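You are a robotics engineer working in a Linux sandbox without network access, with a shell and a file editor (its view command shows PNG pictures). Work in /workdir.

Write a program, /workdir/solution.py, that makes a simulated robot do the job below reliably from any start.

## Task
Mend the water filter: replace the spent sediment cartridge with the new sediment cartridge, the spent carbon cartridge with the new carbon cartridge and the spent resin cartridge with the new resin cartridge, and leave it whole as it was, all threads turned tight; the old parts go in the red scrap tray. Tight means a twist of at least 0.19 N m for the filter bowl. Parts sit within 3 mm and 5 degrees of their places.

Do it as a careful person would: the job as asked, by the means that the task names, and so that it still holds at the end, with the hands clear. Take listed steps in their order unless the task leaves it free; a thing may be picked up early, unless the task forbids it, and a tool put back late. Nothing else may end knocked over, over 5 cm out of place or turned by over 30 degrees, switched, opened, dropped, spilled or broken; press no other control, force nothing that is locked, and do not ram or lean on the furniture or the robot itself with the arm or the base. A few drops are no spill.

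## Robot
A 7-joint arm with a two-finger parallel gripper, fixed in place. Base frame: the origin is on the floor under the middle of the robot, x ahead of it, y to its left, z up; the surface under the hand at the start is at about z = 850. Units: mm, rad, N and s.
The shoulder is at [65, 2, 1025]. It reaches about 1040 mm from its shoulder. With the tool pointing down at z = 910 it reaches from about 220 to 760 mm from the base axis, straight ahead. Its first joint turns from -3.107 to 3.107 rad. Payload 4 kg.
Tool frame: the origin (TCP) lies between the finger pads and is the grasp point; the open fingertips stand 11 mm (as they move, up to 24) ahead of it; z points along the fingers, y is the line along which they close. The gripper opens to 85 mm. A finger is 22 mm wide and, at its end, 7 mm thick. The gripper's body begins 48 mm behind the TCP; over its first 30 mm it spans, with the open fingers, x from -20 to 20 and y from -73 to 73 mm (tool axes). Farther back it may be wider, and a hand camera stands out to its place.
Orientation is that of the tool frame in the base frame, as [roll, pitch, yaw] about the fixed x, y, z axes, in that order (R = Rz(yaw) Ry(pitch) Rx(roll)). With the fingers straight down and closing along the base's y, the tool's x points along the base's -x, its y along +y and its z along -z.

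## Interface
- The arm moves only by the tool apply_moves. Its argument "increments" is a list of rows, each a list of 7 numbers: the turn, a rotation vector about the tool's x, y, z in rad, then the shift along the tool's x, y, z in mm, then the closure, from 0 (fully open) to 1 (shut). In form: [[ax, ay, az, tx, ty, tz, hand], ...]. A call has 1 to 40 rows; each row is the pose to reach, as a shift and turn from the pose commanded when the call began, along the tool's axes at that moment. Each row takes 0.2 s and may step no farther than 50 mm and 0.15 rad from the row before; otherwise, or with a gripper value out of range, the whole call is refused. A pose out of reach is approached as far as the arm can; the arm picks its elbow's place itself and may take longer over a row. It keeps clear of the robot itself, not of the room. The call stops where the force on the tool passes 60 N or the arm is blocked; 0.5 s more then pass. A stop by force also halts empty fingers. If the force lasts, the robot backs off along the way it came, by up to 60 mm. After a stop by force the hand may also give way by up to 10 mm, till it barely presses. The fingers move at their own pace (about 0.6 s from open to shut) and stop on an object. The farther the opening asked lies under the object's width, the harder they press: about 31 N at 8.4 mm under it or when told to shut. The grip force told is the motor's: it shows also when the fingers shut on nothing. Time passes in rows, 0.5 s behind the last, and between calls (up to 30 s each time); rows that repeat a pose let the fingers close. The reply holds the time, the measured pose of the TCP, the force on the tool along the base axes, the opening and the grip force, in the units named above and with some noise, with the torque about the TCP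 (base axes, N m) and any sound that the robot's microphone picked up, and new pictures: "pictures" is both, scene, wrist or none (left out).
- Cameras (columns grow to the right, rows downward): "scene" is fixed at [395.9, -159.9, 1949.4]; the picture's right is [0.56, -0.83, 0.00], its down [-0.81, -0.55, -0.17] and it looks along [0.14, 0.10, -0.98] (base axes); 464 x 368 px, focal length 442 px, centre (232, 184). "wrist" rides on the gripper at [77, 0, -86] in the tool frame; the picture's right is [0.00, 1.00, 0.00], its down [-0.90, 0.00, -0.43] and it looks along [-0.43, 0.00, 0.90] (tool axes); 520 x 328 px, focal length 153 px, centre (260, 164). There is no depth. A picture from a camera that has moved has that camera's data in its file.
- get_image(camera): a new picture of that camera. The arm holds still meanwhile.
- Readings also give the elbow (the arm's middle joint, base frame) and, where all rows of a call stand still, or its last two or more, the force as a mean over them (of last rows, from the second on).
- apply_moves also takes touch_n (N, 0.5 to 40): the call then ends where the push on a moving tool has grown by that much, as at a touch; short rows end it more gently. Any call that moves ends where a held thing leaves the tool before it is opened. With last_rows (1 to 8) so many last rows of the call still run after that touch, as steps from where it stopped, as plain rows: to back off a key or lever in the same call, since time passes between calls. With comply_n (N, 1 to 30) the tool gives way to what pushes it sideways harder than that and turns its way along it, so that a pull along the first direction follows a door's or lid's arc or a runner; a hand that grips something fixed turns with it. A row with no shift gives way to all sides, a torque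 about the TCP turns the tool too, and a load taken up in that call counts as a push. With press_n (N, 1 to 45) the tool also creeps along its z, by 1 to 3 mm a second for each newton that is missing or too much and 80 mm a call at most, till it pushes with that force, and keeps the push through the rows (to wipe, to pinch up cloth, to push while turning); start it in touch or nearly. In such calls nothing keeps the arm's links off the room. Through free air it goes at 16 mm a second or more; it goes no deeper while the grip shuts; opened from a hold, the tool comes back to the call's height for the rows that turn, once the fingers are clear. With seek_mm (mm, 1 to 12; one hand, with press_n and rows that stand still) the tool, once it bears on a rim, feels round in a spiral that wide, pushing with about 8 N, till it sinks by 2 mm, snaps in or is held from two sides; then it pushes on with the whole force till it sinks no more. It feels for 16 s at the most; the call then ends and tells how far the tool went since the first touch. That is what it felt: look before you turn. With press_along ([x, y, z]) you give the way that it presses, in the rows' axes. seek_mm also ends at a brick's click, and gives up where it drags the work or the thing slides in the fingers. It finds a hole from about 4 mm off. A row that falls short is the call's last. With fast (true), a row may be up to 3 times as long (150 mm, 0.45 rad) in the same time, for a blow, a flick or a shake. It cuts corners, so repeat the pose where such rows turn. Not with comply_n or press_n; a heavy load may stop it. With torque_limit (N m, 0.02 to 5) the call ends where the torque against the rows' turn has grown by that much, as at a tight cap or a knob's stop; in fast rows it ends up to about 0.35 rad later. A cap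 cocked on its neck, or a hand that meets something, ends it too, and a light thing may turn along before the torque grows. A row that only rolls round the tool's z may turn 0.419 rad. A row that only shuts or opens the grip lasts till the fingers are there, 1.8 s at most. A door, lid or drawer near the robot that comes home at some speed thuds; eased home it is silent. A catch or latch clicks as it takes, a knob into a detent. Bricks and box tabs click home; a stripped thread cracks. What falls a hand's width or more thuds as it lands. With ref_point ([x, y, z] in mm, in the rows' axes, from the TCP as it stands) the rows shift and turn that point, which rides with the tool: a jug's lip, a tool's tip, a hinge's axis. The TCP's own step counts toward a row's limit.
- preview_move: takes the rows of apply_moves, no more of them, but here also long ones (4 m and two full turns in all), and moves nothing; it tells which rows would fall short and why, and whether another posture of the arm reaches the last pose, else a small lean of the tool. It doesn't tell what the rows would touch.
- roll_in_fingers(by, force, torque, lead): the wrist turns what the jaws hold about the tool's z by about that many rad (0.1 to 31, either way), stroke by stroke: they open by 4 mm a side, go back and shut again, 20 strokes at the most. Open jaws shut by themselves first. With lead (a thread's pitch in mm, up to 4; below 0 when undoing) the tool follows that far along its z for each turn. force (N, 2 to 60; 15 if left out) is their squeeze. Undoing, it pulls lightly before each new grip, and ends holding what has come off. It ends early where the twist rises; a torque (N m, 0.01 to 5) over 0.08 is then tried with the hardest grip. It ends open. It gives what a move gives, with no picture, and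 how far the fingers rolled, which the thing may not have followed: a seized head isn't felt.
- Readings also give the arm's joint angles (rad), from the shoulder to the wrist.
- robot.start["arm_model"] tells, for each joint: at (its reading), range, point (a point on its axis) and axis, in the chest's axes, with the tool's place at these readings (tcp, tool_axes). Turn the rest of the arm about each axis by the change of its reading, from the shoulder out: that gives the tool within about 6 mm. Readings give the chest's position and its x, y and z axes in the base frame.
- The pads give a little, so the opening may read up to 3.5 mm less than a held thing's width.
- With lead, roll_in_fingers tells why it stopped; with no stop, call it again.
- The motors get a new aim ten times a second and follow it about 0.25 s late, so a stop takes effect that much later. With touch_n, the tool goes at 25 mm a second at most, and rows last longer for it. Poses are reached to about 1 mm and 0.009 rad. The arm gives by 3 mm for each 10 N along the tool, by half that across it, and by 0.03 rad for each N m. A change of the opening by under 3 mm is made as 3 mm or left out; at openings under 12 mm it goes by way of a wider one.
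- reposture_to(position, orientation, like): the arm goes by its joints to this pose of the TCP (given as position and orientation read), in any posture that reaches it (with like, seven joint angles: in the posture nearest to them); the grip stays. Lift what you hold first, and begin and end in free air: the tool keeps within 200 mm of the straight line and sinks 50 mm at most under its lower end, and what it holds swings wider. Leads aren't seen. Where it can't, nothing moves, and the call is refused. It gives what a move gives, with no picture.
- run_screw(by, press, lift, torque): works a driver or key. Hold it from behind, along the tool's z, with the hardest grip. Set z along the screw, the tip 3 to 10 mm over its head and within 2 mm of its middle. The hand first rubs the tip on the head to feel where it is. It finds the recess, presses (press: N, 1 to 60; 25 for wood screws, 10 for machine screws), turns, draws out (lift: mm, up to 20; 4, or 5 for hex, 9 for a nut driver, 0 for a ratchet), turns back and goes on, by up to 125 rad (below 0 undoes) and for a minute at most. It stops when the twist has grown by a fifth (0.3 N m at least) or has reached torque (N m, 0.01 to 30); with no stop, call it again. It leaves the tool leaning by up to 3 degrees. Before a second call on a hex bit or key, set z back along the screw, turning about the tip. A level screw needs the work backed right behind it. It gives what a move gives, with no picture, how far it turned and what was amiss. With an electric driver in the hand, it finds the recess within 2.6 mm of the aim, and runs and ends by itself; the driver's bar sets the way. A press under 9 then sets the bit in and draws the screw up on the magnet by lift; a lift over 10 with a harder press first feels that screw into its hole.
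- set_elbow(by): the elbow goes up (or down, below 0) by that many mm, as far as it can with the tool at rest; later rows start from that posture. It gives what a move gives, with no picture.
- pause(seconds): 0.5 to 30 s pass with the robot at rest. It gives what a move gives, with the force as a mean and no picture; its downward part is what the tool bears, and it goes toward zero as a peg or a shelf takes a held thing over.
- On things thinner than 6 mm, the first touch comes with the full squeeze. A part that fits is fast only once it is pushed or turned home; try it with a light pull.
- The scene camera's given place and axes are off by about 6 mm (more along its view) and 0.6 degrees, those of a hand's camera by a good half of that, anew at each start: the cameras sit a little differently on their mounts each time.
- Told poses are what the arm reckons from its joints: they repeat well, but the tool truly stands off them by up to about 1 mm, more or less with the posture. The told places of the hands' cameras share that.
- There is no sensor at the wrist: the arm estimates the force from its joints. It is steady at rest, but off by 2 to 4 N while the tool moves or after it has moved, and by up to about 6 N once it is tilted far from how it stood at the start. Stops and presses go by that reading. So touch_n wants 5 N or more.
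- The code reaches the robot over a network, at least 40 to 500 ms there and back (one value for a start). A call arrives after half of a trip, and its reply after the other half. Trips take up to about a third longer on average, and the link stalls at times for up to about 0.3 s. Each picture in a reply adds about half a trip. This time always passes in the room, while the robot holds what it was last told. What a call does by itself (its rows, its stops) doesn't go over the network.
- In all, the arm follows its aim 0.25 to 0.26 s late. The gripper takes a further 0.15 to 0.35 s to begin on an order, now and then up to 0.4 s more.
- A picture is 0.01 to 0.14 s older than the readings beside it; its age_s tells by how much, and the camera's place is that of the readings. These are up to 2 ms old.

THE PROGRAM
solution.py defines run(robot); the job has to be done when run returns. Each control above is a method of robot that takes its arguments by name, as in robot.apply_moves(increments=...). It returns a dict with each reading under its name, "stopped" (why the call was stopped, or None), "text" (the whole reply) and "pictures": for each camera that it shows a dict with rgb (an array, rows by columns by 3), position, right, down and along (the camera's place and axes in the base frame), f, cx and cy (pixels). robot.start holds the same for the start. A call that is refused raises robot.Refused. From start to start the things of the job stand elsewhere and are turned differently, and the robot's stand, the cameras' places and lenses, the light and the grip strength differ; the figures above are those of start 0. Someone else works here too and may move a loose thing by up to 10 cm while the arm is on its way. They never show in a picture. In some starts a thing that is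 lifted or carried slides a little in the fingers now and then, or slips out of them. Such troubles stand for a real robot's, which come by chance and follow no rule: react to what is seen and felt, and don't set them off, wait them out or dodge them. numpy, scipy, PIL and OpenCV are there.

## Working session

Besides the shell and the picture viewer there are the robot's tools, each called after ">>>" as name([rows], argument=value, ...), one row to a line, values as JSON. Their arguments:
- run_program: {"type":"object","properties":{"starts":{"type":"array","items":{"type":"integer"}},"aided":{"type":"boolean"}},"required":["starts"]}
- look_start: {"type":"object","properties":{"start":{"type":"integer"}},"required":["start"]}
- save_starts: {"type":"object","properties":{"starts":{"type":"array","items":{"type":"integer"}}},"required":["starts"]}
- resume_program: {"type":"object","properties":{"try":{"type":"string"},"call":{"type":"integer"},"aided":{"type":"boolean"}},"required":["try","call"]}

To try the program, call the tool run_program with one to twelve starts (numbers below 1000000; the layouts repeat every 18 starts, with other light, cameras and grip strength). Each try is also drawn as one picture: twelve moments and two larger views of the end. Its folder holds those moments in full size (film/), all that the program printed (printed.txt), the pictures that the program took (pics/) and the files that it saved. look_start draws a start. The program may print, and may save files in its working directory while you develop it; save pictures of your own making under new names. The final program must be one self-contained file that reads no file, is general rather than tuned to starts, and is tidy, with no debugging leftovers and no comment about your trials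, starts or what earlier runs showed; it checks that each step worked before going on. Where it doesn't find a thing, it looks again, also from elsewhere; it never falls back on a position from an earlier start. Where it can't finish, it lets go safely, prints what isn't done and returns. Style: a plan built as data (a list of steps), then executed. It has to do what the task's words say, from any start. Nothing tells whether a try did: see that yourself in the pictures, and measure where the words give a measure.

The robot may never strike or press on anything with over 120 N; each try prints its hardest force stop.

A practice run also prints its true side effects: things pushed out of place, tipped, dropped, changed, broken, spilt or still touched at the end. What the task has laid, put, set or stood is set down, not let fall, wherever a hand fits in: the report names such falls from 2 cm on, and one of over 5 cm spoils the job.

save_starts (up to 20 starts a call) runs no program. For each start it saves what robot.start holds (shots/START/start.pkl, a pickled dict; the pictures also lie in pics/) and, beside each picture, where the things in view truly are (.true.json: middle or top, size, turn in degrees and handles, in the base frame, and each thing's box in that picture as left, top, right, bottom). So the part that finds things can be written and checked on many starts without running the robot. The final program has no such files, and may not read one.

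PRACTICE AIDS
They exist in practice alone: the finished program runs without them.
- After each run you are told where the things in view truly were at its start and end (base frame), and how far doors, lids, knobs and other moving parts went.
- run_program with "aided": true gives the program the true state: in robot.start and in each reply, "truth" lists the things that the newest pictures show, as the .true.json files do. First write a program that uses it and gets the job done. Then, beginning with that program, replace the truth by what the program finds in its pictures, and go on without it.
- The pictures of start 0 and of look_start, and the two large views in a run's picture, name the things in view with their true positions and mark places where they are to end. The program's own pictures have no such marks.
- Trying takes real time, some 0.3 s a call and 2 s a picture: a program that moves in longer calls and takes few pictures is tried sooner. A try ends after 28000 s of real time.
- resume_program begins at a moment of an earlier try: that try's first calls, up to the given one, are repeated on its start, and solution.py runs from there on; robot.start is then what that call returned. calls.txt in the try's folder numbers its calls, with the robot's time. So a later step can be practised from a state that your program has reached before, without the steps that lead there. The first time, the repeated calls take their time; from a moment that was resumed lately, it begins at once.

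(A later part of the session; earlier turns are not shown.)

>>> run_program(starts=[1,13,2,7,22,23,24,26,27,28,29,32], aided=true)

```text
start 1: the program ran to its end; ended at 1014 s after 537 calls; force stops 0; side effects: none; picture: runs/017_start1/film.png
truly, at the start (base frame, mm): water filter base middle [608.0, -132.0, 876.0], turned -80.0 degrees; new sediment cartridge middle [658.0, 72.0, 896.0], turned 55.0 degrees; new carbon cartridge middle [487.0, 180.0, 896.0], turned -141.0 degrees; new resin cartridge middle [665.0, 179.0, 896.0], turned -61.0 degrees; steady bar middle [608.0, -132.0, 995.0], turned -80.0 degrees; filter bowl middle [594.0, -51.0, 943.0], turned -80.0 degrees; filter bowl middle [608.0, -132.0, 943.0], turned -80.0 degrees; filter bowl middle [622.0, -212.0, 943.0], turned -80.0 degrees; spent sediment cartridge middle [594.0, -51.0, 932.0], turned -80.0 degrees; spent carbon cartridge middle [608.0, -132.0, 932.0], turned -80.0 degrees; spent resin cartridge middle [622.0, -212.0, 932.0], turned -80.0 degrees; red scrap tray top [606.0, -406.0, 854.0], turned -76.0 degrees; toilet roll middle [285.0, -60.0, 900.0], turned -77.0 degrees; empty shampoo bottle middle [385.0, -240.0, 907.0], turned -93.0 degrees; guest soap middle [285.0, 140.0, 862.0], turned -88.0 degrees; amber shade middle [345.0, 260.0, 857.0], turned -89.0 degrees
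truly, at the end (base frame, mm): water filter base middle [608.0, -132.0, 876.0], turned -80.0 degrees; new sediment cartridge middle [594.0, -51.0, 932.0], turned 44.0 degrees; new carbon cartridge middle [608.0, -132.0, 932.0], turned 179.0 degrees; new resin cartridge middle [621.0, -213.0, 932.0], turned -98.0 degrees; steady bar middle [608.0, -131.0, 995.0], turned -81.0 degrees; filter bowl middle [594.0, -51.0, 943.0], turned -29.0 degrees; filter bowl middle [608.0, -132.0, 943.0], turned -33.0 degrees; filter bowl middle [621.0, -213.0, 943.0], turned -35.0 degrees; spent sediment cartridge middle [568.0, -350.0, 900.0], turned -109.0 degrees; spent carbon cartridge middle [600.0, -478.0, 900.0], turned -109.0 degrees; spent resin cartridge middle [610.0, -339.0, 900.0], turned -68.0 degrees; red scrap tray top [606.0, -406.0, 854.0], turned -76.0 degrees; empty shampoo bottle middle [385.0, -240.0, 907.0], turned -93.0 degrees; toilet roll middle [285.0, -60.0, 900.0], turned -77.0 degrees; nail lamp start button middle [767.0, -151.0, 958.0], slid to -0.0 (shut 0.0, open 3.0); guest soap middle [285.0, 140.0, 862.0], turned -88.0 degrees
truly, parts that move: nail lamp start button slides from 0 (shut) to 3 (open) mm: -0 at the start, -0 to -0 on the way, -0 at the end; uv sanitizer lid turns from 0 (shut) to 105 (open) degrees: -0 at the start, -0 to -0 on the way, -0 at the end; uv sanitizer start button slides from 0 (shut) to 3 (open) mm: -0 at the start, -0 to -0 on the way, -0 at the end; battery tester button slides from 0 (shut) to 3 (open) mm: -0 at the start, -0 to -0 on the way, -0 at the end; saturday lid of the weekly pill box turns from 0 (shut) to 120 (open) degrees: -0 at the start, -0 to -0 on the way, -0 at the end
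The filter is mended.

start 13: the program ran to its end; ended at 1214 s after 545 calls; force stops 0; side effects: none; picture: runs/017_start13/film.png
truly, at the start (base frame, mm): water filter base middle [508.0, -51.0, 876.0], turned -87.0 degrees; new sediment cartridge middle [665.0, 228.0, 896.0], turned -23.0 degrees; new carbon cartridge middle [585.0, 361.0, 901.0], turned -176.0 degrees; new resin cartridge middle [488.0, 328.0, 896.0], turned -69.0 degrees; steady bar middle [508.0, -51.0, 995.0], turned -87.0 degrees; filter bowl middle [504.0, 31.0, 943.0], turned -87.0 degrees; filter bowl middle [508.0, -51.0, 943.0], turned -87.0 degrees; filter bowl middle [513.0, -133.0, 943.0], turned -87.0 degrees; spent sediment cartridge middle [504.0, 31.0, 932.0], turned -87.0 degrees; spent carbon cartridge middle [508.0, -51.0, 932.0], turned -87.0 degrees; spent resin cartridge middle [513.0, -133.0, 932.0], turned -87.0 degrees; red scrap tray top [621.0, -310.0, 854.0], turned -91.0 degrees; toilet roll middle [285.0, 40.0, 900.0], turned -77.0 degrees; guest soap middle [285.0, 240.0, 862.0], turned -88.0 degrees; empty shampoo bottle middle [385.0, -140.0, 907.0], turned -93.0 degrees; amber shade middle [345.0, 360.0, 857.0], turned -89.0 degrees
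truly, at the end (base frame, mm): water filter base middle [498.0, -50.0, 876.0], turned -101.0 degrees; new sediment cartridge middle [515.0, 30.0, 932.0], turned -77.0 degrees; new carbon cartridge middle [498.0, -50.0, 932.0], turned 134.0 degrees; steady bar middle [498.0, -50.0, 995.0], turned -101.0 degrees; filter bowl middle [514.0, 30.0, 943.0], turned -57.0 degrees; filter bowl middle [498.0, -50.0, 943.0], turned -58.0 degrees; filter bowl middle [482.0, -131.0, 943.0], turned -52.0 degrees; spent sediment cartridge middle [603.0, -243.0, 900.0], turned -115.0 degrees; spent carbon cartridge middle [600.0, -374.0, 900.0], turned -121.0 degrees; spent resin cartridge middle [600.0, -309.0, 900.0], turned -113.0 degrees; empty shampoo bottle middle [385.0, -140.0, 907.0], turned -93.0 degrees; toilet roll middle [285.0, 40.0, 900.0], turned -77.0 degrees; nail lamp start button middle [767.0, -51.0, 958.0], slid to -0.0 (shut 0.0, open 3.0); nail lamp middle [800.0, -15.0, 903.0], turned -90.0 degrees; red scrap tray middle [621.0, -310.0, 865.0], turned -91.0 degrees
truly, parts that move: nail lamp start button slides from 0 (shut) to 3 (open) mm: -0 at the start, -0 to -0 on the way, -0 at the end; uv sanitizer lid turns from 0 (shut) to 105 (open) degrees: -0 at the start, -0 to -0 on the way, -0 at the end; uv sanitizer start button slides from 0 (shut) to 3 (open) mm: -0 at the start, -0 to -0 on the way, -0 at the end; battery tester button slides from 0 (shut) to 3 (open) mm: -0 at the start, -0 to -0 on the way, -0 at the end; saturday lid of the weekly pill box turns from 0 (shut) to 120 (open) degrees: -0 at the start, -0 to -0 on the way, -0 at the end; friday lid of the weekly pill box turns from 0 (shut) to 120 (open) degrees: -0 at the start, -0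 to -0 on the way, -0 at the end; thursday lid of the weekly pill box turns from 0 (shut) to 120 (open) degrees: -0 at the start, -0 to -0 on the way, -0 at the end
The filter is mended.

start 2: the program ran to its end; ended at 1062 s after 557 calls; force stops 0; side effects: none; picture: runs/017_start2/film.png
truly, at the start (base frame, mm): water filter base middle [561.0, -98.0, 876.0], turned -70.0 degrees; new sediment cartridge middle [537.0, 139.0, 901.0], turned 17.0 degrees; new carbon cartridge middle [655.0, 129.0, 896.0], turned -112.0 degrees; new resin cartridge middle [506.0, 268.0, 901.0], turned -139.0 degrees; steady bar middle [561.0, -98.0, 995.0], turned -70.0 degrees; filter bowl middle [532.0, -21.0, 943.0], turned -70.0 degrees; filter bowl middle [561.0, -98.0, 943.0], turned -70.0 degrees; filter bowl middle [589.0, -175.0, 943.0], turned -70.0 degrees; spent sediment cartridge middle [532.0, -21.0, 932.0], turned -70.0 degrees; spent carbon cartridge middle [561.0, -98.0, 932.0], turned -70.0 degrees; spent resin cartridge middle [589.0, -175.0, 932.0], turned -70.0 degrees; red scrap tray top [577.0, -379.0, 854.0], turned -82.0 degrees; amber shade middle [345.0, 260.0, 857.0], turned -89.0 degrees; guest soap middle [285.0, 140.0, 862.0], turned -88.0 degrees; saturday lid of the weekly pill box middle [482.0, 385.0, 874.0], turned to -0.0 degrees (shut 0.0, open 120.0); new cartridge tray middle [535.0, 183.0, 854.0], turned -85.0 degrees
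truly, at the end (base frame, mm): water filter base middle [555.0, -93.0, 876.0], turned -68.0 degrees; new resin cartridge middle [584.0, -168.0, 932.0], turned 149.0 degrees; steady bar middle [554.0, -92.0, 995.0], turned -68.0 degrees; filter bowl middle [525.0, -16.0, 943.0], turned -45.0 degrees; filter bowl middle [555.0, -93.0, 943.0], turned -22.0 degrees; filter bowl middle [585.0, -169.0, 943.0], turned -24.0 degrees; spent sediment cartridge middle [545.0, -316.0, 900.0], turned -99.0 degrees; spent carbon cartridge middle [565.0, -447.0, 900.0], turned -94.0 degrees; spent resin cartridge middle [555.0, -382.0, 900.0], turned -80.0 degrees; red scrap tray top [577.0, -379.0, 854.0], turned -82.0 degrees; toilet roll middle [285.0, -60.0, 900.0], turned -77.0 degrees; empty shampoo bottle middle [385.0, -240.0, 907.0], turned -93.0 degrees; nail lamp start button middle [767.0, -151.0, 958.0], slid to -0.0 (shut 0.0, open 3.0); guest soap middle [285.0, 140.0, 862.0], turned -88.0 degrees; new cartridge tray middle [535.0, 183.0, 854.0], turned -85.0 degrees; nail lamp middle [800.0, -115.0, 903.0], turned -90.0 degrees
truly, parts that move: saturday lid of the weekly pill box turns from 0 (shut) to 120 (open) degrees: -0 at the start, -0 to -0 on the way, -0 at the end; nail lamp start button slides from 0 (shut) to 3 (open) mm: -0 at the start, -0 to -0 on the way, -0 at the end; friday lid of the weekly pill box turns from 0 (shut) to 120 (open) degrees: -0 at the start, -0 to -0 on the way, -0 at the end; uv sanitizer start button slides from 0 (shut) to 3 (open) mm: -0 at the start, -0 to -0 on the way, -0 at the end; uv sanitizer lid turns from 0 (shut) to 105 (open) degrees: -0 at the start, -0 to -0 on the way, -0 at the end; battery tester button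 slides from 0 (shut) to 3 (open) mm: -0 at the start, -0 to -0 on the way, -0 at the end
The filter is mended.

start 7: the program ran to its end; ended at 1020 s after 538 calls; force stops 0; side effects: none; picture: runs/017_start7/film.png
truly, at the start (base frame, mm): water filter base middle [613.0, -162.0, 876.0], turned -90.0 degrees; new sediment cartridge middle [676.0, 60.0, 896.0], turned 15.0 degrees; new carbon cartridge middle [502.0, 1.0, 896.0], turned -163.0 degrees; new resin cartridge middle [486.0, 159.0, 896.0], turned 151.0 degrees; steady bar middle [613.0, -162.0, 995.0], turned -90.0 degrees; filter bowl middle [613.0, -80.0, 943.0], turned -90.0 degrees; filter bowl middle [613.0, -162.0, 943.0], turned -90.0 degrees; filter bowl middle [613.0, -244.0, 943.0], turned -90.0 degrees; spent sediment cartridge middle [613.0, -80.0, 932.0], turned -90.0 degrees; spent carbon cartridge middle [613.0, -162.0, 932.0], turned -90.0 degrees; spent resin cartridge middle [613.0, -244.0, 932.0], turned -90.0 degrees; red scrap tray top [513.0, -428.0, 854.0], turned -86.0 degrees; empty shampoo bottle middle [385.0, -290.0, 907.0], turned -93.0 degrees; toilet roll middle [285.0, -110.0, 900.0], turned -77.0 degrees; red scrap tray middle [513.0, -428.0, 865.0], turned -86.0 degrees
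truly, at the end (base frame, mm): water filter base middle [613.0, -162.0, 876.0], turned -90.0 degrees; new sediment cartridge middle [613.0, -79.0, 932.0], turned 1.0 degrees; new carbon cartridge middle [613.0, -162.0, 932.0], turned -179.0 degrees; new resin cartridge middle [613.0, -244.0, 932.0], turned 107.0 degrees; steady bar middle [614.0, -161.0, 995.0], turned -90.0 degrees; filter bowl middle [613.0, -80.0, 943.0], turned -41.0 degrees; filter bowl middle [613.0, -162.0, 943.0], turned -44.0 degrees; filter bowl middle [613.0, -244.0, 943.0], turned -43.0 degrees; spent sediment cartridge middle [485.0, -362.0, 900.0], turned -122.0 degrees; spent carbon cartridge middle [495.0, -495.0, 900.0], turned -123.0 degrees; spent resin cartridge middle [529.0, -364.0, 900.0], turned -104.0 degrees; red scrap tray top [513.0, -428.0, 854.0], turned -86.0 degrees; toilet roll middle [285.0, -110.0, 900.0], turned -77.0 degrees; empty shampoo bottle middle [385.0, -290.0, 907.0], turned -93.0 degrees; nail lamp start button middle [767.0, -201.0, 958.0], slid to -0.0 (shut 0.0, open 3.0); guest soap middle [285.0, 90.0, 862.0], turned -88.0 degrees
truly, parts that move: nail lamp start button slides from 0 (shut) to 3 (open) mm: -0 at the start, -0 to -0 on the way, -0 at the end; uv sanitizer lid turns from 0 (shut) to 105 (open) degrees: -0 at the start, -0 to -0 on the way, -0 at the end; battery tester button slides from 0 (shut) to 3 (open) mm: -0 at the start, -0 to -0 on the way, -0 at the end; saturday lid of the weekly pill box turns from 0 (shut) to 120 (open) degrees: -0 at the start, -0 to -0 on the way, -0 at the end; friday lid of the weekly pill box turns from 0 (shut) to 120 (open) degrees: -0 at the start, -0 to -0 on the way, -0 at the end
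The filter is mended.

start 22: the program ran to its end; ended at 1221 s after 537 calls; force stops 0; side effects: none; picture: runs/017_start22/film.png
truly, at the start (base frame, mm): water filter base middle [510.0, -49.0, 876.0], turned -97.0 degrees; new sediment cartridge middle [644.0, 116.0, 896.0], turned -58.0 degrees; new carbon cartridge middle [671.0, 240.0, 896.0], turned -172.0 degrees; new resin cartridge middle [556.0, 285.0, 901.0], turned -133.0 degrees; steady bar middle [510.0, -49.0, 995.0], turned -97.0 degrees; filter bowl middle [520.0, 33.0, 943.0], turned -97.0 degrees; filter bowl middle [510.0, -49.0, 943.0], turned -97.0 degrees; filter bowl middle [500.0, -130.0, 943.0], turned -97.0 degrees; spent sediment cartridge middle [520.0, 33.0, 932.0], turned -97.0 degrees; spent carbon cartridge middle [510.0, -49.0, 932.0], turned -97.0 degrees; spent resin cartridge middle [500.0, -130.0, 932.0], turned -97.0 degrees; red scrap tray top [516.0, -366.0, 854.0], turned -93.0 degrees; empty shampoo bottle middle [385.0, -190.0, 907.0], turned -93.0 degrees; red scrap tray middle [516.0, -366.0, 865.0], turned -93.0 degrees; toilet roll middle [285.0, -10.0, 900.0], turned -77.0 degrees; gold ring middle [542.0, -525.0, 857.0], turned 90.0 degrees
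truly, at the end (base frame, mm): water filter base middle [510.0, -49.0, 876.0], turned -97.0 degrees; new sediment cartridge middle [521.0, 33.0, 932.0], turned -66.0 degrees; new carbon cartridge middle [510.0, -49.0, 932.0], turned 160.0 degrees; new resin cartridge middle [500.0, -131.0, 932.0], turned 158.0 degrees; steady bar middle [510.0, -50.0, 995.0], turned -97.0 degrees; filter bowl middle [520.0, 32.0, 943.0], turned -53.0 degrees; filter bowl middle [510.0, -49.0, 943.0], turned -51.0 degrees; filter bowl middle [499.0, -130.0, 943.0], turned -50.0 degrees; spent sediment cartridge middle [496.0, -298.0, 900.0], turned -136.0 degrees; spent carbon cartridge middle [489.0, -430.0, 900.0], turned -90.0 degrees; spent resin cartridge middle [538.0, -300.0, 900.0], turned -112.0 degrees; red scrap tray top [516.0, -366.0, 854.0], turned -93.0 degrees; empty shampoo bottle middle [385.0, -190.0, 907.0], turned -93.0 degrees; toilet roll middle [285.0, -10.0, 900.0], turned -77.0 degrees; nail lamp start button middle [767.0, -101.0, 958.0], slid to -0.0 (shut 0.0, open 3.0); new cartridge tray middle [536.0, 243.0, 854.0], turned -91.0 degrees
truly, parts that move: nail lamp start button slides from 0 (shut) to 3 (open) mm: -0 at the start, -0 to -0 on the way, -0 at the end; uv sanitizer lid turns from 0 (shut) to 105 (open) degrees: -0 at the start, -0 to -0 on the way, -0 at the end; battery tester button slides from 0 (shut) to 3 (open) mm: -0 at the start, -0 to -0 on the way, -0 at the end; saturday lid of the weekly pill box turns from 0 (shut) to 120 (open) degrees: -0 at the start, -0 to -0 on the way, -0 at the end; friday lid of the weekly pill box turns from 0 (shut) to 120 (open) degrees: -0 at the start, -0 to -0 on the way, -0 at the end
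The filter is mended.

start 23: the program ran to its end; ended at 1048 s after 544 calls; force stops 0; side effects: none; picture: runs/017_start23/film.png
truly, at the start (base frame, mm): water filter base middle [636.0, -47.0, 876.0], turned -100.0 degrees; new sediment cartridge middle [664.0, 179.0, 896.0], turned 104.0 degrees; new carbon cartridge middle [496.0, 164.0, 901.0], turned -96.0 degrees; new resin cartridge middle [656.0, 321.0, 896.0], turned 143.0 degrees; steady bar middle [636.0, -47.0, 995.0], turned -100.0 degrees; filter bowl middle [650.0, 34.0, 943.0], turned -100.0 degrees; filter bowl middle [636.0, -47.0, 943.0], turned -100.0 degrees; filter bowl middle [621.0, -127.0, 943.0], turned -100.0 degrees; spent sediment cartridge middle [650.0, 34.0, 932.0], turned -100.0 degrees; spent carbon cartridge middle [636.0, -47.0, 932.0], turned -100.0 degrees; spent resin cartridge middle [621.0, -127.0, 932.0], turned -100.0 degrees; red scrap tray top [590.0, -356.0, 854.0], turned -67.0 degrees; toilet roll middle [285.0, -10.0, 900.0], turned -77.0 degrees; empty shampoo bottle middle [385.0, -190.0, 907.0], turned -93.0 degrees; guest soap middle [285.0, 190.0, 862.0], turned -88.0 degrees; new cartridge tray middle [505.0, 242.0, 854.0], turned -96.0 degrees
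truly, at the end (base frame, mm): water filter base middle [635.0, -47.0, 876.0], turned -101.0 degrees; new sediment cartridge middle [651.0, 34.0, 932.0], turned 136.0 degrees; new carbon cartridge middle [635.0, -47.0, 932.0], turned -145.0 degrees; new resin cartridge middle [619.0, -127.0, 932.0], turned 107.0 degrees; steady bar middle [635.0, -46.0, 995.0], turned -101.0 degrees; filter bowl middle [652.0, 34.0, 943.0], turned -53.0 degrees; filter bowl middle [635.0, -47.0, 943.0], turned -56.0 degrees; filter bowl middle [619.0, -127.0, 943.0], turned -55.0 degrees; spent sediment cartridge middle [542.0, -304.0, 900.0], turned -134.0 degrees; spent carbon cartridge middle [595.0, -424.0, 900.0], turned -135.0 degrees; spent resin cartridge middle [584.0, -288.0, 900.0], turned -94.0 degrees; empty shampoo bottle middle [383.0, -190.0, 907.0], turned -91.0 degrees; toilet roll middle [285.0, -10.0, 900.0], turned -77.0 degrees; nail lamp start button middle [767.0, -101.0, 958.0], slid to -0.0 (shut 0.0, open 3.0); guest soap middle [285.0, 190.0, 862.0], turned -88.0 degrees; new cartridge tray middle [505.0, 242.0, 854.0], turned -96.0 degrees
truly, parts that move: nail lamp start button slides from 0 (shut) to 3 (open) mm: -0 at the start, -0 to -0 on the way, -0 at the end; uv sanitizer lid turns from 0 (shut) to 105 (open) degrees: -0 at the start, -0 to -0 on the way, -0 at the end; battery tester button slides from 0 (shut) to 3 (open) mm: -0 at the start, -0 to -0 on the way, -0 at the end; uv sanitizer start button slides from 0 (shut) to 3 (open) mm: -0 at the start, -0 to -0 on the way, -0 at the end; toothbrush button slides from 0 (shut) to 3 (open) mm: -0 at the start, -0 to -0 on the way, -0 at the end
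The filter is mended.

start 24: the program ran to its end; ended at 1058 s after 546 calls; force stops 0; side effects: none; picture: runs/017_start24/film.png
truly, at the start (base frame, mm): water filter base middle [579.0, -7.0, 876.0], turned -61.0 degrees; new sediment cartridge middle [645.0, 330.0, 896.0], turned -49.0 degrees; new carbon cartridge middle [667.0, 217.0, 896.0], turned 163.0 degrees; new resin cartridge middle [502.0, 219.0, 901.0], turned -111.0 degrees; steady bar middle [579.0, -7.0, 995.0], turned -61.0 degrees; filter bowl middle [540.0, 65.0, 943.0], turned -61.0 degrees; filter bowl middle [579.0, -7.0, 943.0], turned -61.0 degrees; filter bowl middle [619.0, -79.0, 943.0], turned -61.0 degrees; spent sediment cartridge middle [540.0, 65.0, 932.0], turned -61.0 degrees; spent carbon cartridge middle [579.0, -7.0, 932.0], turned -61.0 degrees; spent resin cartridge middle [619.0, -79.0, 932.0], turned -61.0 degrees; red scrap tray top [637.0, -315.0, 854.0], turned -89.0 degrees; empty shampoo bottle middle [385.0, -140.0, 907.0], turned -93.0 degrees; toilet roll middle [285.0, 40.0, 900.0], turned -77.0 degrees; red scrap tray middle [637.0, -315.0, 865.0], turned -89.0 degrees; nail lamp start button middle [767.0, -51.0, 958.0], slid to -0.0 (shut 0.0, open 3.0)
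truly, at the end (base frame, mm): water filter base middle [579.0, -7.0, 876.0], turned -62.0 degrees; new sediment cartridge middle [540.0, 66.0, 932.0], turned -71.0 degrees; new carbon cartridge middle [579.0, -8.0, 932.0], turned 119.0 degrees; new resin cartridge middle [617.0, -79.0, 932.0], turned 145.0 degrees; steady bar middle [579.0, -7.0, 995.0], turned -62.0 degrees; filter bowl middle [541.0, 65.0, 943.0], turned -15.0 degrees; filter bowl middle [579.0, -7.0, 943.0], turned -14.0 degrees; filter bowl middle [618.0, -79.0, 943.0], turned -22.0 degrees; spent sediment cartridge middle [617.0, -249.0, 900.0], turned -47.0 degrees; spent carbon cartridge middle [618.0, -380.0, 900.0], turned -94.0 degrees; spent resin cartridge middle [617.0, -315.0, 900.0], turned -83.0 degrees; red scrap tray top [637.0, -315.0, 854.0], turned -89.0 degrees; empty shampoo bottle middle [385.0, -140.0, 907.0], turned -93.0 degrees; toilet roll middle [285.0, 40.0, 900.0], turned -77.0 degrees; nail lamp start button middle [767.0, -51.0, 958.0], slid to -0.0 (shut 0.0, open 3.0); new cartridge tray middle [519.0, 276.0, 854.0], turned -105.0 degrees
truly, parts that move: nail lamp start button slides from 0 (shut) to 3 (open) mm: -0 at the start, -0 to -0 on the way, -0 at the end; uv sanitizer start button slides from 0 (shut) to 3 (open) mm: -0 at the start, -0 to -0 on the way, -0 at the end; uv sanitizer lid turns from 0 (shut) to 105 (open) degrees: -0 at the start, -0 to -0 on the way, -0 at the end; battery tester button slides from 0 (shut) to 3 (open) mm: -0 at the start, -0 to -0 on the way, -0 at the end; toothbrush button slides from 0 (shut) to 3 (open) mm: -0 at the start, -0 to -0 on the way, -0 at the end; saturday lid of the weekly pill box turns from 0 (shut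) to 120 (open) degrees: -0 at the start, -0 to -0 on the way, -0 at the end
The filter is mended.

start 26: the program ran to its end; ended at 1046 s after 538 calls; force stops 0; side effects: none; picture: runs/017_start26/film.png
truly, at the start (base frame, mm): water filter base middle [566.0, -97.0, 876.0], turned -106.0 degrees; new sediment cartridge middle [548.0, 317.0, 901.0], turned -36.0 degrees; new carbon cartridge middle [685.0, 150.0, 896.0], turned 27.0 degrees; new resin cartridge middle [494.0, 123.0, 896.0], turned 74.0 degrees; steady bar middle [566.0, -97.0, 995.0], turned -106.0 degrees; filter bowl middle [589.0, -18.0, 943.0], turned -106.0 degrees; filter bowl middle [566.0, -97.0, 943.0], turned -106.0 degrees; filter bowl middle [543.0, -176.0, 943.0], turned -106.0 degrees; spent sediment cartridge middle [589.0, -18.0, 932.0], turned -106.0 degrees; spent carbon cartridge middle [566.0, -97.0, 932.0], turned -106.0 degrees; spent resin cartridge middle [543.0, -176.0, 932.0], turned -106.0 degrees; red scrap tray top [605.0, -365.0, 854.0], turned -95.0 degrees; toilet roll middle [285.0, -10.0, 900.0], turned -77.0 degrees; empty shampoo bottle middle [385.0, -190.0, 907.0], turned -93.0 degrees; guest soap middle [285.0, 190.0, 862.0], turned -88.0 degrees; amber shade middle [345.0, 310.0, 857.0], turned -89.0 degrees
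truly, at the end (base frame, mm): water filter base middle [566.0, -97.0, 876.0], turned -107.0 degrees; new sediment cartridge middle [589.0, -19.0, 932.0], turned -117.0 degrees; new carbon cartridge middle [566.0, -97.0, 932.0], turned 1.0 degrees; new resin cartridge middle [543.0, -176.0, 932.0], turned 38.0 degrees; steady bar middle [566.0, -97.0, 995.0], turned -107.0 degrees; filter bowl middle [590.0, -19.0, 943.0], turned -60.0 degrees; filter bowl middle [566.0, -97.0, 943.0], turned -63.0 degrees; filter bowl middle [543.0, -176.0, 943.0], turned -61.0 degrees; spent sediment cartridge middle [588.0, -295.0, 900.0], turned -134.0 degrees; spent carbon cartridge middle [576.0, -427.0, 900.0], turned -135.0 degrees; spent resin cartridge middle [631.0, -300.0, 900.0], turned -115.0 degrees; red scrap tray top [605.0, -365.0, 854.0], turned -95.0 degrees; empty shampoo bottle middle [385.0, -190.0, 907.0], turned -93.0 degrees; toilet roll middle [285.0, -10.0, 900.0], turned -77.0 degrees; nail lamp start button middle [767.0, -101.0, 958.0], slid to -0.0 (shut 0.0, open 3.0); guest soap middle [285.0, 190.0, 862.0], turned -88.0 degrees
truly, parts that move: nail lamp start button slides from 0 (shut) to 3 (open) mm: -0 at the start, -0 to -0 on the way, -0 at the end; uv sanitizer start button slides from 0 (shut) to 3 (open) mm: -0 at the start, -0 to -0 on the way, -0 at the end; uv sanitizer lid turns from 0 (shut) to 105 (open) degrees: -0 at the start, -0 to -0 on the way, -0 at the end; saturday lid of the weekly pill box turns from 0 (shut) to 120 (open) degrees: -0 at the start, -0 to -0 on the way, -0 at the end; friday lid of the weekly pill box turns from 0 (shut) to 120 (open) degrees: -0 at the start, -0 to -0 on the way, -0 at the end; battery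 tester button slides from 0 (shut) to 3 (open) mm: -0 at the start, -0 to -0 on the way, -0 at the end
The filter is mended.

start 27: the program ran to its end; ended at 1082 s after 543 calls; force stops 0; side effects: none; picture: runs/017_start27/film.png
truly, at the start (base frame, mm): water filter base middle [532.0, 48.0, 876.0], turned -105.0 degrees; new sediment cartridge middle [664.0, 292.0, 896.0], turned -152.0 degrees; new carbon cartridge middle [665.0, 424.0, 896.0], turned 0.0 degrees; new resin cartridge middle [540.0, 342.0, 901.0], turned -44.0 degrees; steady bar middle [532.0, 48.0, 995.0], turned -105.0 degrees; filter bowl middle [553.0, 128.0, 943.0], turned -105.0 degrees; filter bowl middle [532.0, 48.0, 943.0], turned -105.0 degrees; filter bowl middle [511.0, -31.0, 943.0], turned -105.0 degrees; spent sediment cartridge middle [553.0, 128.0, 932.0], turned -105.0 degrees; spent carbon cartridge middle [532.0, 48.0, 932.0], turned -105.0 degrees; spent resin cartridge middle [511.0, -31.0, 932.0], turned -105.0 degrees; red scrap tray top [626.0, -234.0, 854.0], turned -100.0 degrees; empty shampoo bottle middle [385.0, -90.0, 907.0], turned -93.0 degrees; toilet roll middle [285.0, 90.0, 900.0], turned -77.0 degrees; nail lamp start button middle [767.0, -1.0, 958.0], slid to -0.0 (shut 0.0, open 3.0); guest soap middle [285.0, 290.0, 862.0], turned -88.0 degrees
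truly, at the end (base frame, mm): water filter base middle [531.0, 48.0, 876.0], turned -105.0 degrees; steady bar middle [531.0, 49.0, 995.0], turned -105.0 degrees; filter bowl middle [552.0, 128.0, 943.0], turned -59.0 degrees; filter bowl middle [531.0, 48.0, 943.0], turned -58.0 degrees; filter bowl middle [510.0, -31.0, 943.0], turned -58.0 degrees; spent sediment cartridge middle [616.0, -166.0, 900.0], turned -135.0 degrees; spent carbon cartridge middle [594.0, -296.0, 900.0], turned -139.0 degrees; spent resin cartridge middle [605.0, -230.0, 900.0], turned -123.0 degrees; red scrap tray top [626.0, -234.0, 854.0], turned -100.0 degrees; empty shampoo bottle middle [385.0, -90.0, 907.0], turned -93.0 degrees; toilet roll middle [285.0, 90.0, 900.0], turned -77.0 degrees; nail lamp start button middle [767.0, -1.0, 958.0], slid to -0.0 (shut 0.0, open 3.0); guest soap middle [285.0, 290.0, 862.0], turned -88.0 degrees; nail lamp middle [800.0, 35.0, 903.0], turned -90.0 degrees
truly, parts that move: nail lamp start button slides from 0 (shut) to 3 (open) mm: -0 at the start, -0 to -0 on the way, -0 at the end; uv sanitizer lid turns from 0 (shut) to 105 (open) degrees: -0 at the start, -0 to -0 on the way, -0 at the end; uv sanitizer start button slides from 0 (shut) to 3 (open) mm: -0 at the start, -0 to -0 on the way, -0 at the end; battery tester button slides from 0 (shut) to 3 (open) mm: -0 at the start, -0 to -0 on the way, -0 at the end; ultrasonic cleaner lid turns from 0 (shut) to 105 (open) degrees: -0 at the start, -0 to -0 on the way, -0 at the end; toothbrush button slides from 0 (shut) to 3 (open) mm: -0 at the start, -0 to -0 on the way, -0 at the end; saturday lid of the weekly pill box turns from 0 (shut) to 120 (open) degrees: -0 at the start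, -0 to -0 on the way, -0 at the end
The filter is mended.

start 28: the program ran to its end; ended at 1083 s after 543 calls; force stops 0; side effects: none; picture: runs/017_start28/film.png
truly, at the start (base frame, mm): water filter base middle [282.0, -533.0, 876.0], turned -94.0 degrees; new sediment cartridge middle [606.0, -343.0, 896.0], turned 60.0 degrees; new carbon cartridge middle [482.0, -469.0, 896.0], turned -91.0 degrees; new resin cartridge middle [465.0, -238.0, 896.0], turned 33.0 degrees; steady bar middle [282.0, -533.0, 995.0], turned -94.0 degrees; filter bowl middle [288.0, -451.0, 943.0], turned -94.0 degrees; filter bowl middle [282.0, -533.0, 943.0], turned -94.0 degrees; filter bowl middle [276.0, -614.0, 943.0], turned -94.0 degrees; spent sediment cartridge middle [288.0, -451.0, 932.0], turned -94.0 degrees; spent carbon cartridge middle [282.0, -533.0, 932.0], turned -94.0 degrees; spent resin cartridge middle [276.0, -614.0, 932.0], turned -94.0 degrees; red scrap tray top [130.0, -773.0, 854.0], turned -131.0 degrees; amber shade middle [392.0, -96.0, 857.0], turned -134.0 degrees; saturday lid of the weekly pill box middle [577.0, -104.0, 874.0], turned to -0.0 degrees (shut 0.0, open 120.0); guest soap middle [265.0, -138.0, 862.0], turned -133.0 degrees; new cartridge tray middle [502.0, -304.0, 854.0], turned -135.0 degrees
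truly, at the end (base frame, mm): water filter base middle [281.0, -533.0, 876.0], turned -95.0 degrees; new sediment cartridge middle [287.0, -451.0, 932.0], turned 30.0 degrees; new carbon cartridge middle [280.0, -532.0, 932.0], turned -111.0 degrees; new resin cartridge middle [274.0, -614.0, 932.0], turned -8.0 degrees; steady bar middle [281.0, -533.0, 995.0], turned -95.0 degrees; filter bowl middle [288.0, -451.0, 943.0], turned -49.0 degrees; filter bowl middle [281.0, -533.0, 943.0], turned -49.0 degrees; filter bowl middle [274.0, -614.0, 943.0], turned -50.0 degrees; spent sediment cartridge middle [156.0, -709.0, 900.0], turned -113.0 degrees; spent carbon cartridge middle [69.0, -810.0, 900.0], turned -116.0 degrees; spent resin cartridge middle [112.0, -759.0, 900.0], turned -110.0 degrees; toilet roll middle [124.0, -279.0, 900.0], turned -122.0 degrees; empty shampoo bottle middle [67.0, -477.0, 907.0], turned -138.0 degrees; guest soap middle [265.0, -138.0, 862.0], turned -133.0 degrees; nail lamp start button middle [400.0, -685.0, 958.0], slid to -0.0 (shut 0.0, open 3.0); new cartridge tray middle [502.0, -304.0, 854.0], turned -135.0 degrees
truly, parts that move: saturday lid of the weekly pill box turns from 0 (shut) to 120 (open) degrees: -0 at the start, -0 to -0 on the way, -0 at the end; nail lamp start button slides from 0 (shut) to 3 (open) mm: -0 at the start, -0 to -0 on the way, -0 at the end; uv sanitizer lid turns from 0 (shut) to 105 (open) degrees: -0 at the start, -0 to -0 on the way, -0 at the end; uv sanitizer start button slides from 0 (shut) to 3 (open) mm: -0 at the start, -0 to -0 on the way, -0 at the end; toothbrush button slides from 0 (shut) to 3 (open) mm: -0 at the start, -0 to -0 on the way, -0 at the end; battery tester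 button slides from 0 (shut) to 3 (open) mm: -0 at the start, -0 to -0 on the way, -0 at the end; friday lid of the weekly pill box turns from 0 (shut) to 120 (open) degrees: -0 at the start, -0 to -0 on the way, -0 at the end
The filter is mended.

start 29: the program ran to its end; ended at 1081 s after 543 calls; force stops 0; side effects: none; picture: runs/017_start29/film.png
truly, at the start (base frame, mm): water filter base middle [537.0, -77.0, 876.0], turned -66.0 degrees; new sediment cartridge middle [671.0, 159.0, 896.0], turned -121.0 degrees; new carbon cartridge middle [594.0, 194.0, 901.0], turned -55.0 degrees; new resin cartridge middle [489.0, 109.0, 896.0], turned 75.0 degrees; steady bar middle [537.0, -77.0, 995.0], turned -66.0 degrees; filter bowl middle [504.0, -2.0, 943.0], turned -66.0 degrees; filter bowl middle [537.0, -77.0, 943.0], turned -66.0 degrees; filter bowl middle [571.0, -151.0, 943.0], turned -66.0 degrees; spent sediment cartridge middle [504.0, -2.0, 932.0], turned -66.0 degrees; spent carbon cartridge middle [537.0, -77.0, 932.0], turned -66.0 degrees; spent resin cartridge middle [571.0, -151.0, 932.0], turned -66.0 degrees; red scrap tray top [625.0, -358.0, 854.0], turned -90.0 degrees; amber shade middle [345.0, 310.0, 857.0], turned -89.0 degrees; guest soap middle [285.0, 190.0, 862.0], turned -88.0 degrees; new cartridge tray middle [573.0, 247.0, 854.0], turned -89.0 degrees; saturday lid of the weekly pill box middle [482.0, 435.0, 874.0], turned to -0.0 degrees (shut 0.0, open 120.0)
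truly, at the end (base frame, mm): water filter base middle [537.0, -77.0, 876.0], turned -66.0 degrees; new resin cartridge middle [570.0, -151.0, 932.0], turned 43.0 degrees; steady bar middle [537.0, -76.0, 995.0], turned -66.0 degrees; filter bowl middle [503.0, -2.0, 943.0], turned -19.0 degrees; filter bowl middle [537.0, -77.0, 943.0], turned -20.0 degrees; filter bowl middle [571.0, -151.0, 943.0], turned -19.0 degrees; spent sediment cartridge middle [603.0, -292.0, 900.0], turned -93.0 degrees; spent carbon cartridge middle [606.0, -423.0, 900.0], turned -94.0 degrees; spent resin cartridge middle [603.0, -356.0, 900.0], turned -83.0 degrees; empty shampoo bottle middle [385.0, -190.0, 907.0], turned -93.0 degrees; toilet roll middle [285.0, -10.0, 900.0], turned -77.0 degrees; nail lamp start button middle [767.0, -101.0, 958.0], slid to -0.0 (shut 0.0, open 3.0); guest soap middle [285.0, 190.0, 862.0], turned -88.0 degrees; nail lamp middle [800.0, -65.0, 903.0], turned -90.0 degrees
truly, parts that move: saturday lid of the weekly pill box turns from 0 (shut) to 120 (open) degrees: -0 at the start, -0 to -0 on the way, -0 at the end; nail lamp start button slides from 0 (shut) to 3 (open) mm: -0 at the start, -0 to -0 on the way, -0 at the end; uv sanitizer lid turns from 0 (shut) to 105 (open) degrees: -0 at the start, -0 to -0 on the way, -0 at the end; uv sanitizer start button slides from 0 (shut) to 3 (open) mm: -0 at the start, -0 to -0 on the way, -0 at the end; battery tester button slides from 0 (shut) to 3 (open) mm: -0 at the start, -0 to -0 on the way, -0 at the end
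The filter is mended.

start 32: the program ran to its end; ended at 1182 s after 574 calls; force stops 0; side effects: none; picture: runs/017_start32/film.png
truly, at the start (base frame, mm): water filter base middle [514.0, 216.0, 876.0], turned -110.0 degrees; new sediment cartridge middle [671.0, 432.0, 896.0], turned -148.0 degrees; new carbon cartridge middle [488.0, 405.0, 896.0], turned 83.0 degrees; new resin cartridge middle [658.0, 638.0, 896.0], turned -150.0 degrees; steady bar middle [514.0, 216.0, 995.0], turned -110.0 degrees; filter bowl middle [542.0, 293.0, 943.0], turned -110.0 degrees; filter bowl middle [514.0, 216.0, 943.0], turned -110.0 degrees; filter bowl middle [487.0, 139.0, 943.0], turned -110.0 degrees; spent sediment cartridge middle [542.0, 293.0, 932.0], turned -110.0 degrees; spent carbon cartridge middle [514.0, 216.0, 932.0], turned -110.0 degrees; spent resin cartridge middle [487.0, 139.0, 932.0], turned -110.0 degrees; red scrap tray top [549.0, -59.0, 854.0], turned -87.0 degrees; toilet roll middle [285.0, 290.0, 900.0], turned -77.0 degrees; empty shampoo bottle middle [385.0, 110.0, 907.0], turned -93.0 degrees; guest soap middle [285.0, 490.0, 862.0], turned -88.0 degrees
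truly, at the end (base frame, mm): water filter base middle [514.0, 216.0, 876.0], turned -110.0 degrees; new sediment cartridge middle [541.0, 293.0, 932.0], turned -175.0 degrees; steady bar middle [514.0, 216.0, 995.0], turned -110.0 degrees; filter bowl middle [541.0, 293.0, 943.0], turned -62.0 degrees; filter bowl middle [514.0, 216.0, 943.0], turned -16.0 degrees; filter bowl middle [486.0, 139.0, 943.0], turned -18.0 degrees; spent sediment cartridge middle [524.0, 5.0, 900.0], turned -140.0 degrees; spent carbon cartridge middle [530.0, -125.0, 900.0], turned -150.0 degrees; spent resin cartridge middle [527.0, -60.0, 900.0], turned -135.0 degrees; red scrap tray top [549.0, -59.0, 854.0], turned -87.0 degrees; empty shampoo bottle middle [385.0, 110.0, 907.0], turned -93.0 degrees; toilet roll middle [283.0, 291.0, 900.0], turned -76.0 degrees; nail lamp start button middle [767.0, 199.0, 958.0], slid to -0.0 (shut 0.0, open 3.0); red scrap tray middle [549.0, -59.0, 865.0], turned -87.0 degrees
truly, parts that move: nail lamp start button slides from 0 (shut) to 3 (open) mm: -0 at the start, -0 to -0 on the way, -0 at the end; uv sanitizer lid turns from 0 (shut) to 105 (open) degrees: -0 at the start, -0 to -0 on the way, -0 at the end; saturday lid of the weekly pill box turns from 0 (shut) to 120 (open) degrees: -0 at the start, -0 to -0 on the way, -0 at the end; friday lid of the weekly pill box turns from 0 (shut) to 120 (open) degrees: -0 at the start, -0 to -0 on the way, -0 at the end; battery tester button slides from 0 (shut) to 3 (open) mm: -0 at the start, -0 to -0 on the way, -0 at the end; uv sanitizer start button slides from 0 (shut) to 3 (open) mm: -0 at the start, -0 to -0 on the way, -0 at the end; toothbrush button slides from 0 (shut)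 to 3 (open) mm: -0 at the start, -0 to -0 on the way, -0 at the end
The filter is mended.
```

```bash
cd /workdir; for r in runs/017_*; do echo "== $r"; grep -n "MOVED\|mishap\|thud\|crack" $r/log.txt | cut -c1-150 | head -8; done
```

```text
== runs/017_start1
== runs/017_start13
282: 435.1 view MOVED water filter base [508 -51 876] [-9 0 0] 0
283: 435.1 view MOVED spent carbon cartridge [508 -51 932] [-9 0 0] 0
284: 435.1 view MOVED spent resin cartridge [513 -133 932] [-19 0 0] 0
506: 800.1 view MOVED new sediment cartridge [504 31 932] [11 -1 0] 0
507: 800.1 view MOVED spent resin cartridge [494 -133 932] [-12 2 0] 0
== runs/017_start2
267: 285.5 view MOVED water filter base [561 -98 876] [-6 5 0] 0
268: 285.5 view MOVED new sediment cartridge [531 -21 932] [-7 5 0] 0
269: 285.5 view MOVED spent carbon cartridge [561 -98 932] [-6 5 0] 0
270: 285.5 view MOVED spent resin cartridge [589 -175 932] [-4 5 0] 0
== runs/017_start22
== runs/017_start23
53:  53.9 view MOVED empty shampoo bottle [385 -190 907] [-2 0 0] 0
== runs/017_start24
== runs/017_start26
== runs/017_start27
== runs/017_start28
== runs/017_start29
== runs/017_start32
665: 947.8 view MOVED toilet roll [285 290 900] [-2 1 0] 0
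== runs/017_start7
```

```bash
cd /workdir && sed -n 255,290p runs/017_start13/log.txt | grep -v " view #" | sed -E 's/ q\[[^]]*\]//; s/z\[-?0.0[01] -?0.0[01] -1.00\] //' | cut -c1-200; echo; sed -n 245,272p runs/017_start2/log.txt | grep -v " view #" | sed -E 's/ q\[[^]]*\]//; s/z\[-?0.0[01] -?0.0[01] -1.00\] //' | cut -c1-200
```

```text
 328.5 arm #178 [504.0 30.6 1006.1] o49.3 F[0 -2 -1] M0.17  
 331.5 arm #179 [503.1 31.0 985.5] o49.3 F[1 0 3] M0.16 stopped in row 11: the force on the tool changed by as much as was asked; the commanded pose now lies on the r 
 331.5 hold sediment bowl 0.96 78 chg [0.0 -0.1 -0.1] hold [-1.3 0.3 92.7] ax[0.003 -0.000 -1.000]  ERR[0.0 -0.5 -0.9] tilt0
 331.5 lower sediment bowl [-1.4 -0.3 -0.6] True
 331.5 hold sediment bowl 0.95 77 chg [0.0 -0.0 0.0] hold [-1.3 0.3 92.7] ax[0.003 -0.000 -1.000]  ERR[0.0 -0.5 -0.9] tilt0
 334.2 arm #182 [503.1 31.0 985.5] o49.3 F[-2 1 6] M0.16  
 336.1 arm #183 [503.1 31.0 985.5] o63.9 F[2 -0 2] M0.13  
 338.4 arm #184 [503.6 30.8 1073.8] o63.9 F[0 -1 -3] M0.05  
 338.4 measure sediment bowl 1.00 81 [501.2 30.6 892.3] h3.9  ERR[-0.8 -0.4 -1.4] tilt0
 338.4 step ===== screw the sediment bowl tight @185
 343.2 arm #186 [502.0 30.5 1090.2] o68.0 F[1 1 1] M0.02  
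 343.2 measure sediment bowl 0.94 77 [501.9 29.9 891.5] h3.9  ERR[-0.1 -1.1 -2.2] tilt0
 346.9 arm #188 [501.9 29.4 1033.9] o68.0 F[1 0 -1] M0.33  
 346.9 measure sediment bowl 0.98 79 [502.1 30.6 892.6] h3.9  ERR[0.1 -0.4 -1.1] tilt0
 348.7 arm #190 [502.2 30.7 1034.3] o68.0 F[2 1 -1] M0.28  
 351.8 arm #191 [501.4 29.9 984.0] o68.0 F[0 0 -0] M0.25  
 351.8 measure sediment bowl 0.91 74 [502.2 31.1 893.5] h3.9  ERR[0.2 0.1 -0.2] tilt0
 353.5 arm #193 [501.6 31.0 985.7] o68.0 F[1 -1 -1] M0.17  
 355.7 arm #194 [501.9 31.0 986.0] o49.3 F[1 -1 -1] M0.20  
 433.1 arm #195 [502.0 31.4 978.0] o73.1 F[1 -2 -0] M0.16 the twist at the wrist rose to the torque asked for 15.341
 435.1 arm #196 [501.7 31.3 1033.4] o73.1 F[2 0 -1] M-0.02  
 435.1 view MOVED water filter base [508 -51 876] [-9 0 0] 0
 435.1 view MOVED spent carbon cartridge [508 -51 932] [-9 0 0] 0
 435.1 view MOVED spent resin cartridge [513 -133 932] [-19 0 0] 0
 435.1 measure sediment bowl 0.98 79 [502.5 30.4 885.6] h93.1  ERR[-0.5 0.4 -1.1] tilt0
 435.1 step ===== unscrew the carbon bowl and stand it aside @197
 438.1 arm #198 [457.7 -45.6 1179.6] z[0.25 -0.03 -0.97] o85.3 F[-0 1 -0] M0.10  
 439.2 arm #199 [457.9 -45.4 1179.3] z[0.25 -0.03 -0.97] o85.3 F[-1 1 -0] M0.10  

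 265.8 hold sediment bowl 0.94 76 chg [-0.0 -0.1 0.5] hold [0.0 0.1 91.8] ax[-0.002 -0.000 -1.000]  ERR[0.0 0.0 -0.6] tilt0
 267.1 arm #174 [420.3 -124.8 958.7] o49.3 F[-0 -1 -1] M-0.19  
 270.0 arm #175 [472.2 -81.2 1106.3] o49.7 F[-1 1 -0] M-0.20  
 270.0 hold sediment bowl 0.83 67 chg [-0.0 -0.0 -16.9] hold [0.1 0.2 108.7] ax[-0.002 -0.000 -1.000]  ERR[1.0 0.1 -0.1] tilt0
 270.0 filter 0.98 123 [561.0 -97.9 886.0] h110.6 chg [0.3 0.1 -0.0] ['[-0.0 0.1]']
 270.0 place sediment bowl [532.1 -21.1 893.4] h-2.6 OnFilter
 271.7 arm #177 [532.1 -20.8 1123.7] o49.7 F[-1 -1 -1] M-0.08  
 272.9 arm #178 [532.0 -21.1 1096.9] o49.7 F[-2 -1 1] M-0.04  
 272.9 hold sediment bowl 0.84 68 chg [0.0 0.1 0.1] hold [0.1 0.2 108.5] ax[-0.002 -0.000 -1.000]  ERR[1.1 -0.5 -0.3] tilt1
 274.0 arm #180 [532.3 -21.2 1096.8] o49.7 F[-1 -1 1] M-0.11  
 277.6 arm #181 [533.0 -20.9 1022.0] o49.7 F[1 -1 -1] M-0.09  
 280.5 arm #182 [532.3 -21.2 995.2] o49.7 F[-1 -0 4] M-0.27  
 280.5 hold sediment bowl 0.90 73 chg [0.0 0.5 6.9] hold [0.1 -0.3 101.6] ax[-0.002 -0.000 -1.000]  ERR[1.3 -0.1 -0.1] tilt0
 280.5 lower sediment bowl [0.3 -0.2 0.2] False
 280.5 hold sediment bowl 0.88 71 chg [0.0 0.1 -0.0] hold [0.1 -0.3 101.6] ax[-0.002 -0.000 -1.000]  ERR[1.3 -0.0 -0.1] tilt0
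 283.4 arm #185 [531.5 -21.1 1099.2] o49.7 F[0 -2 1] M-0.16  
 285.5 arm #186 [473.0 -81.1 1116.4] o49.7 F[-1 0 -0] M-0.35  
 285.5 view MOVED water filter base [561 -98 876] [-6 5 0] 0
 285.5 view MOVED new sediment cartridge [531 -21 932] [-7 5 0] 0
 285.5 view MOVED spent carbon cartridge [561 -98 932] [-6 5 0] 0
 285.5 view MOVED spent resin cartridge [589 -175 932] [-4 5 0] 0
 285.5 hold sediment bowl 0.60 49 chg [-0.0 -0.5 -0.5] hold [0.1 0.1 102.1] ax[-0.002 -0.000 -1.000]  ERR[2.0 -1.2 -0.4] tilt2
```

```bash
cd /workdir; sed -n 190,200p runs/017_start13/calls.txt | cut -c1-200; for r in runs/017_* runs/014_*; do echo -n "$r "; grep "torque asked" $r/log.txt | sed -E 's/.* M(-?[0-9.]+) .* ([0-9.]+) *$/\1\/\2/' | tr '\n' ' '; echo; done
```

```text
190 348.7 s apply_moves
191 351.8 s apply_moves
192 352.1 s get_image
193 353.5 s apply_moves
194 355.7 s apply_moves
195 433.1 s roll_in_fingers
196 435.1 s apply_moves
197 435.4 s get_image
198 438.1 s apply_moves
199 439.2 s set_elbow
200 439.5 s get_image
runs/017_start1 -0.08/15.865 -0.08/15.708 0.09/15.516 
runs/017_start13 0.16/15.341 0.06/15.341 0.10/15.446 
runs/017_start2 -0.25/15.341 -0.11/15.603 -0.19/15.708 
runs/017_start22 0.05/15.778 0.05/15.341 -0.04/15.778 
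runs/017_start23 -0.13/15.533 -0.06/15.708 -0.01/15.708 
runs/017_start24 -0.07/15.603 -0.06/15.429 -0.02/15.691 
runs/017_start26 0.07/15.429 0.04/15.429 -0.04/15.429 
runs/017_start27 -0.05/15.603 -0.02/15.603 0.05/15.76 
runs/017_start28 0.00/15.603 0.07/15.708 0.12/15.533 
runs/017_start29 -0.14/15.341 -0.19/15.603 0.12/15.882 
runs/017_start32 0.08/15.533 -0.08/15.603 -0.02/15.778 
runs/017_start7 0.07/15.533 0.04/15.708 0.07/15.533 
runs/014_start1 -0.02/15.865 -0.04/15.708 0.06/15.516 
runs/014_start11 -0.39/15.341 -0.29/15.603 -0.41/15.882 
runs/014_start13 0.10/15.341 0.15/15.341 0.15/15.341 
runs/014_start15 -0.15/15.708 0.07/15.429 -0.08/15.429 
runs/014_start16 0.12/15.603 0.14/15.778 0.19/15.341 
runs/014_start2 -0.18/15.603 
runs/014_start4 -0.25/15.778 -0.31/15.341 -0.15/15.76 
runs/014_start5 0.28/15.533 0.14/15.533 0.04/15.708 
runs/014_start6 -0.14/15.603 -0.10/15.429 -0.19/15.708 
runs/014_start7 0.03/15.691 
runs/014_start8 0.03/15.429 0.12/15.429 0.07/15.429 
runs/014_start9 -0.01/15.603 -0.05/15.603 -0.13/15.76 
```

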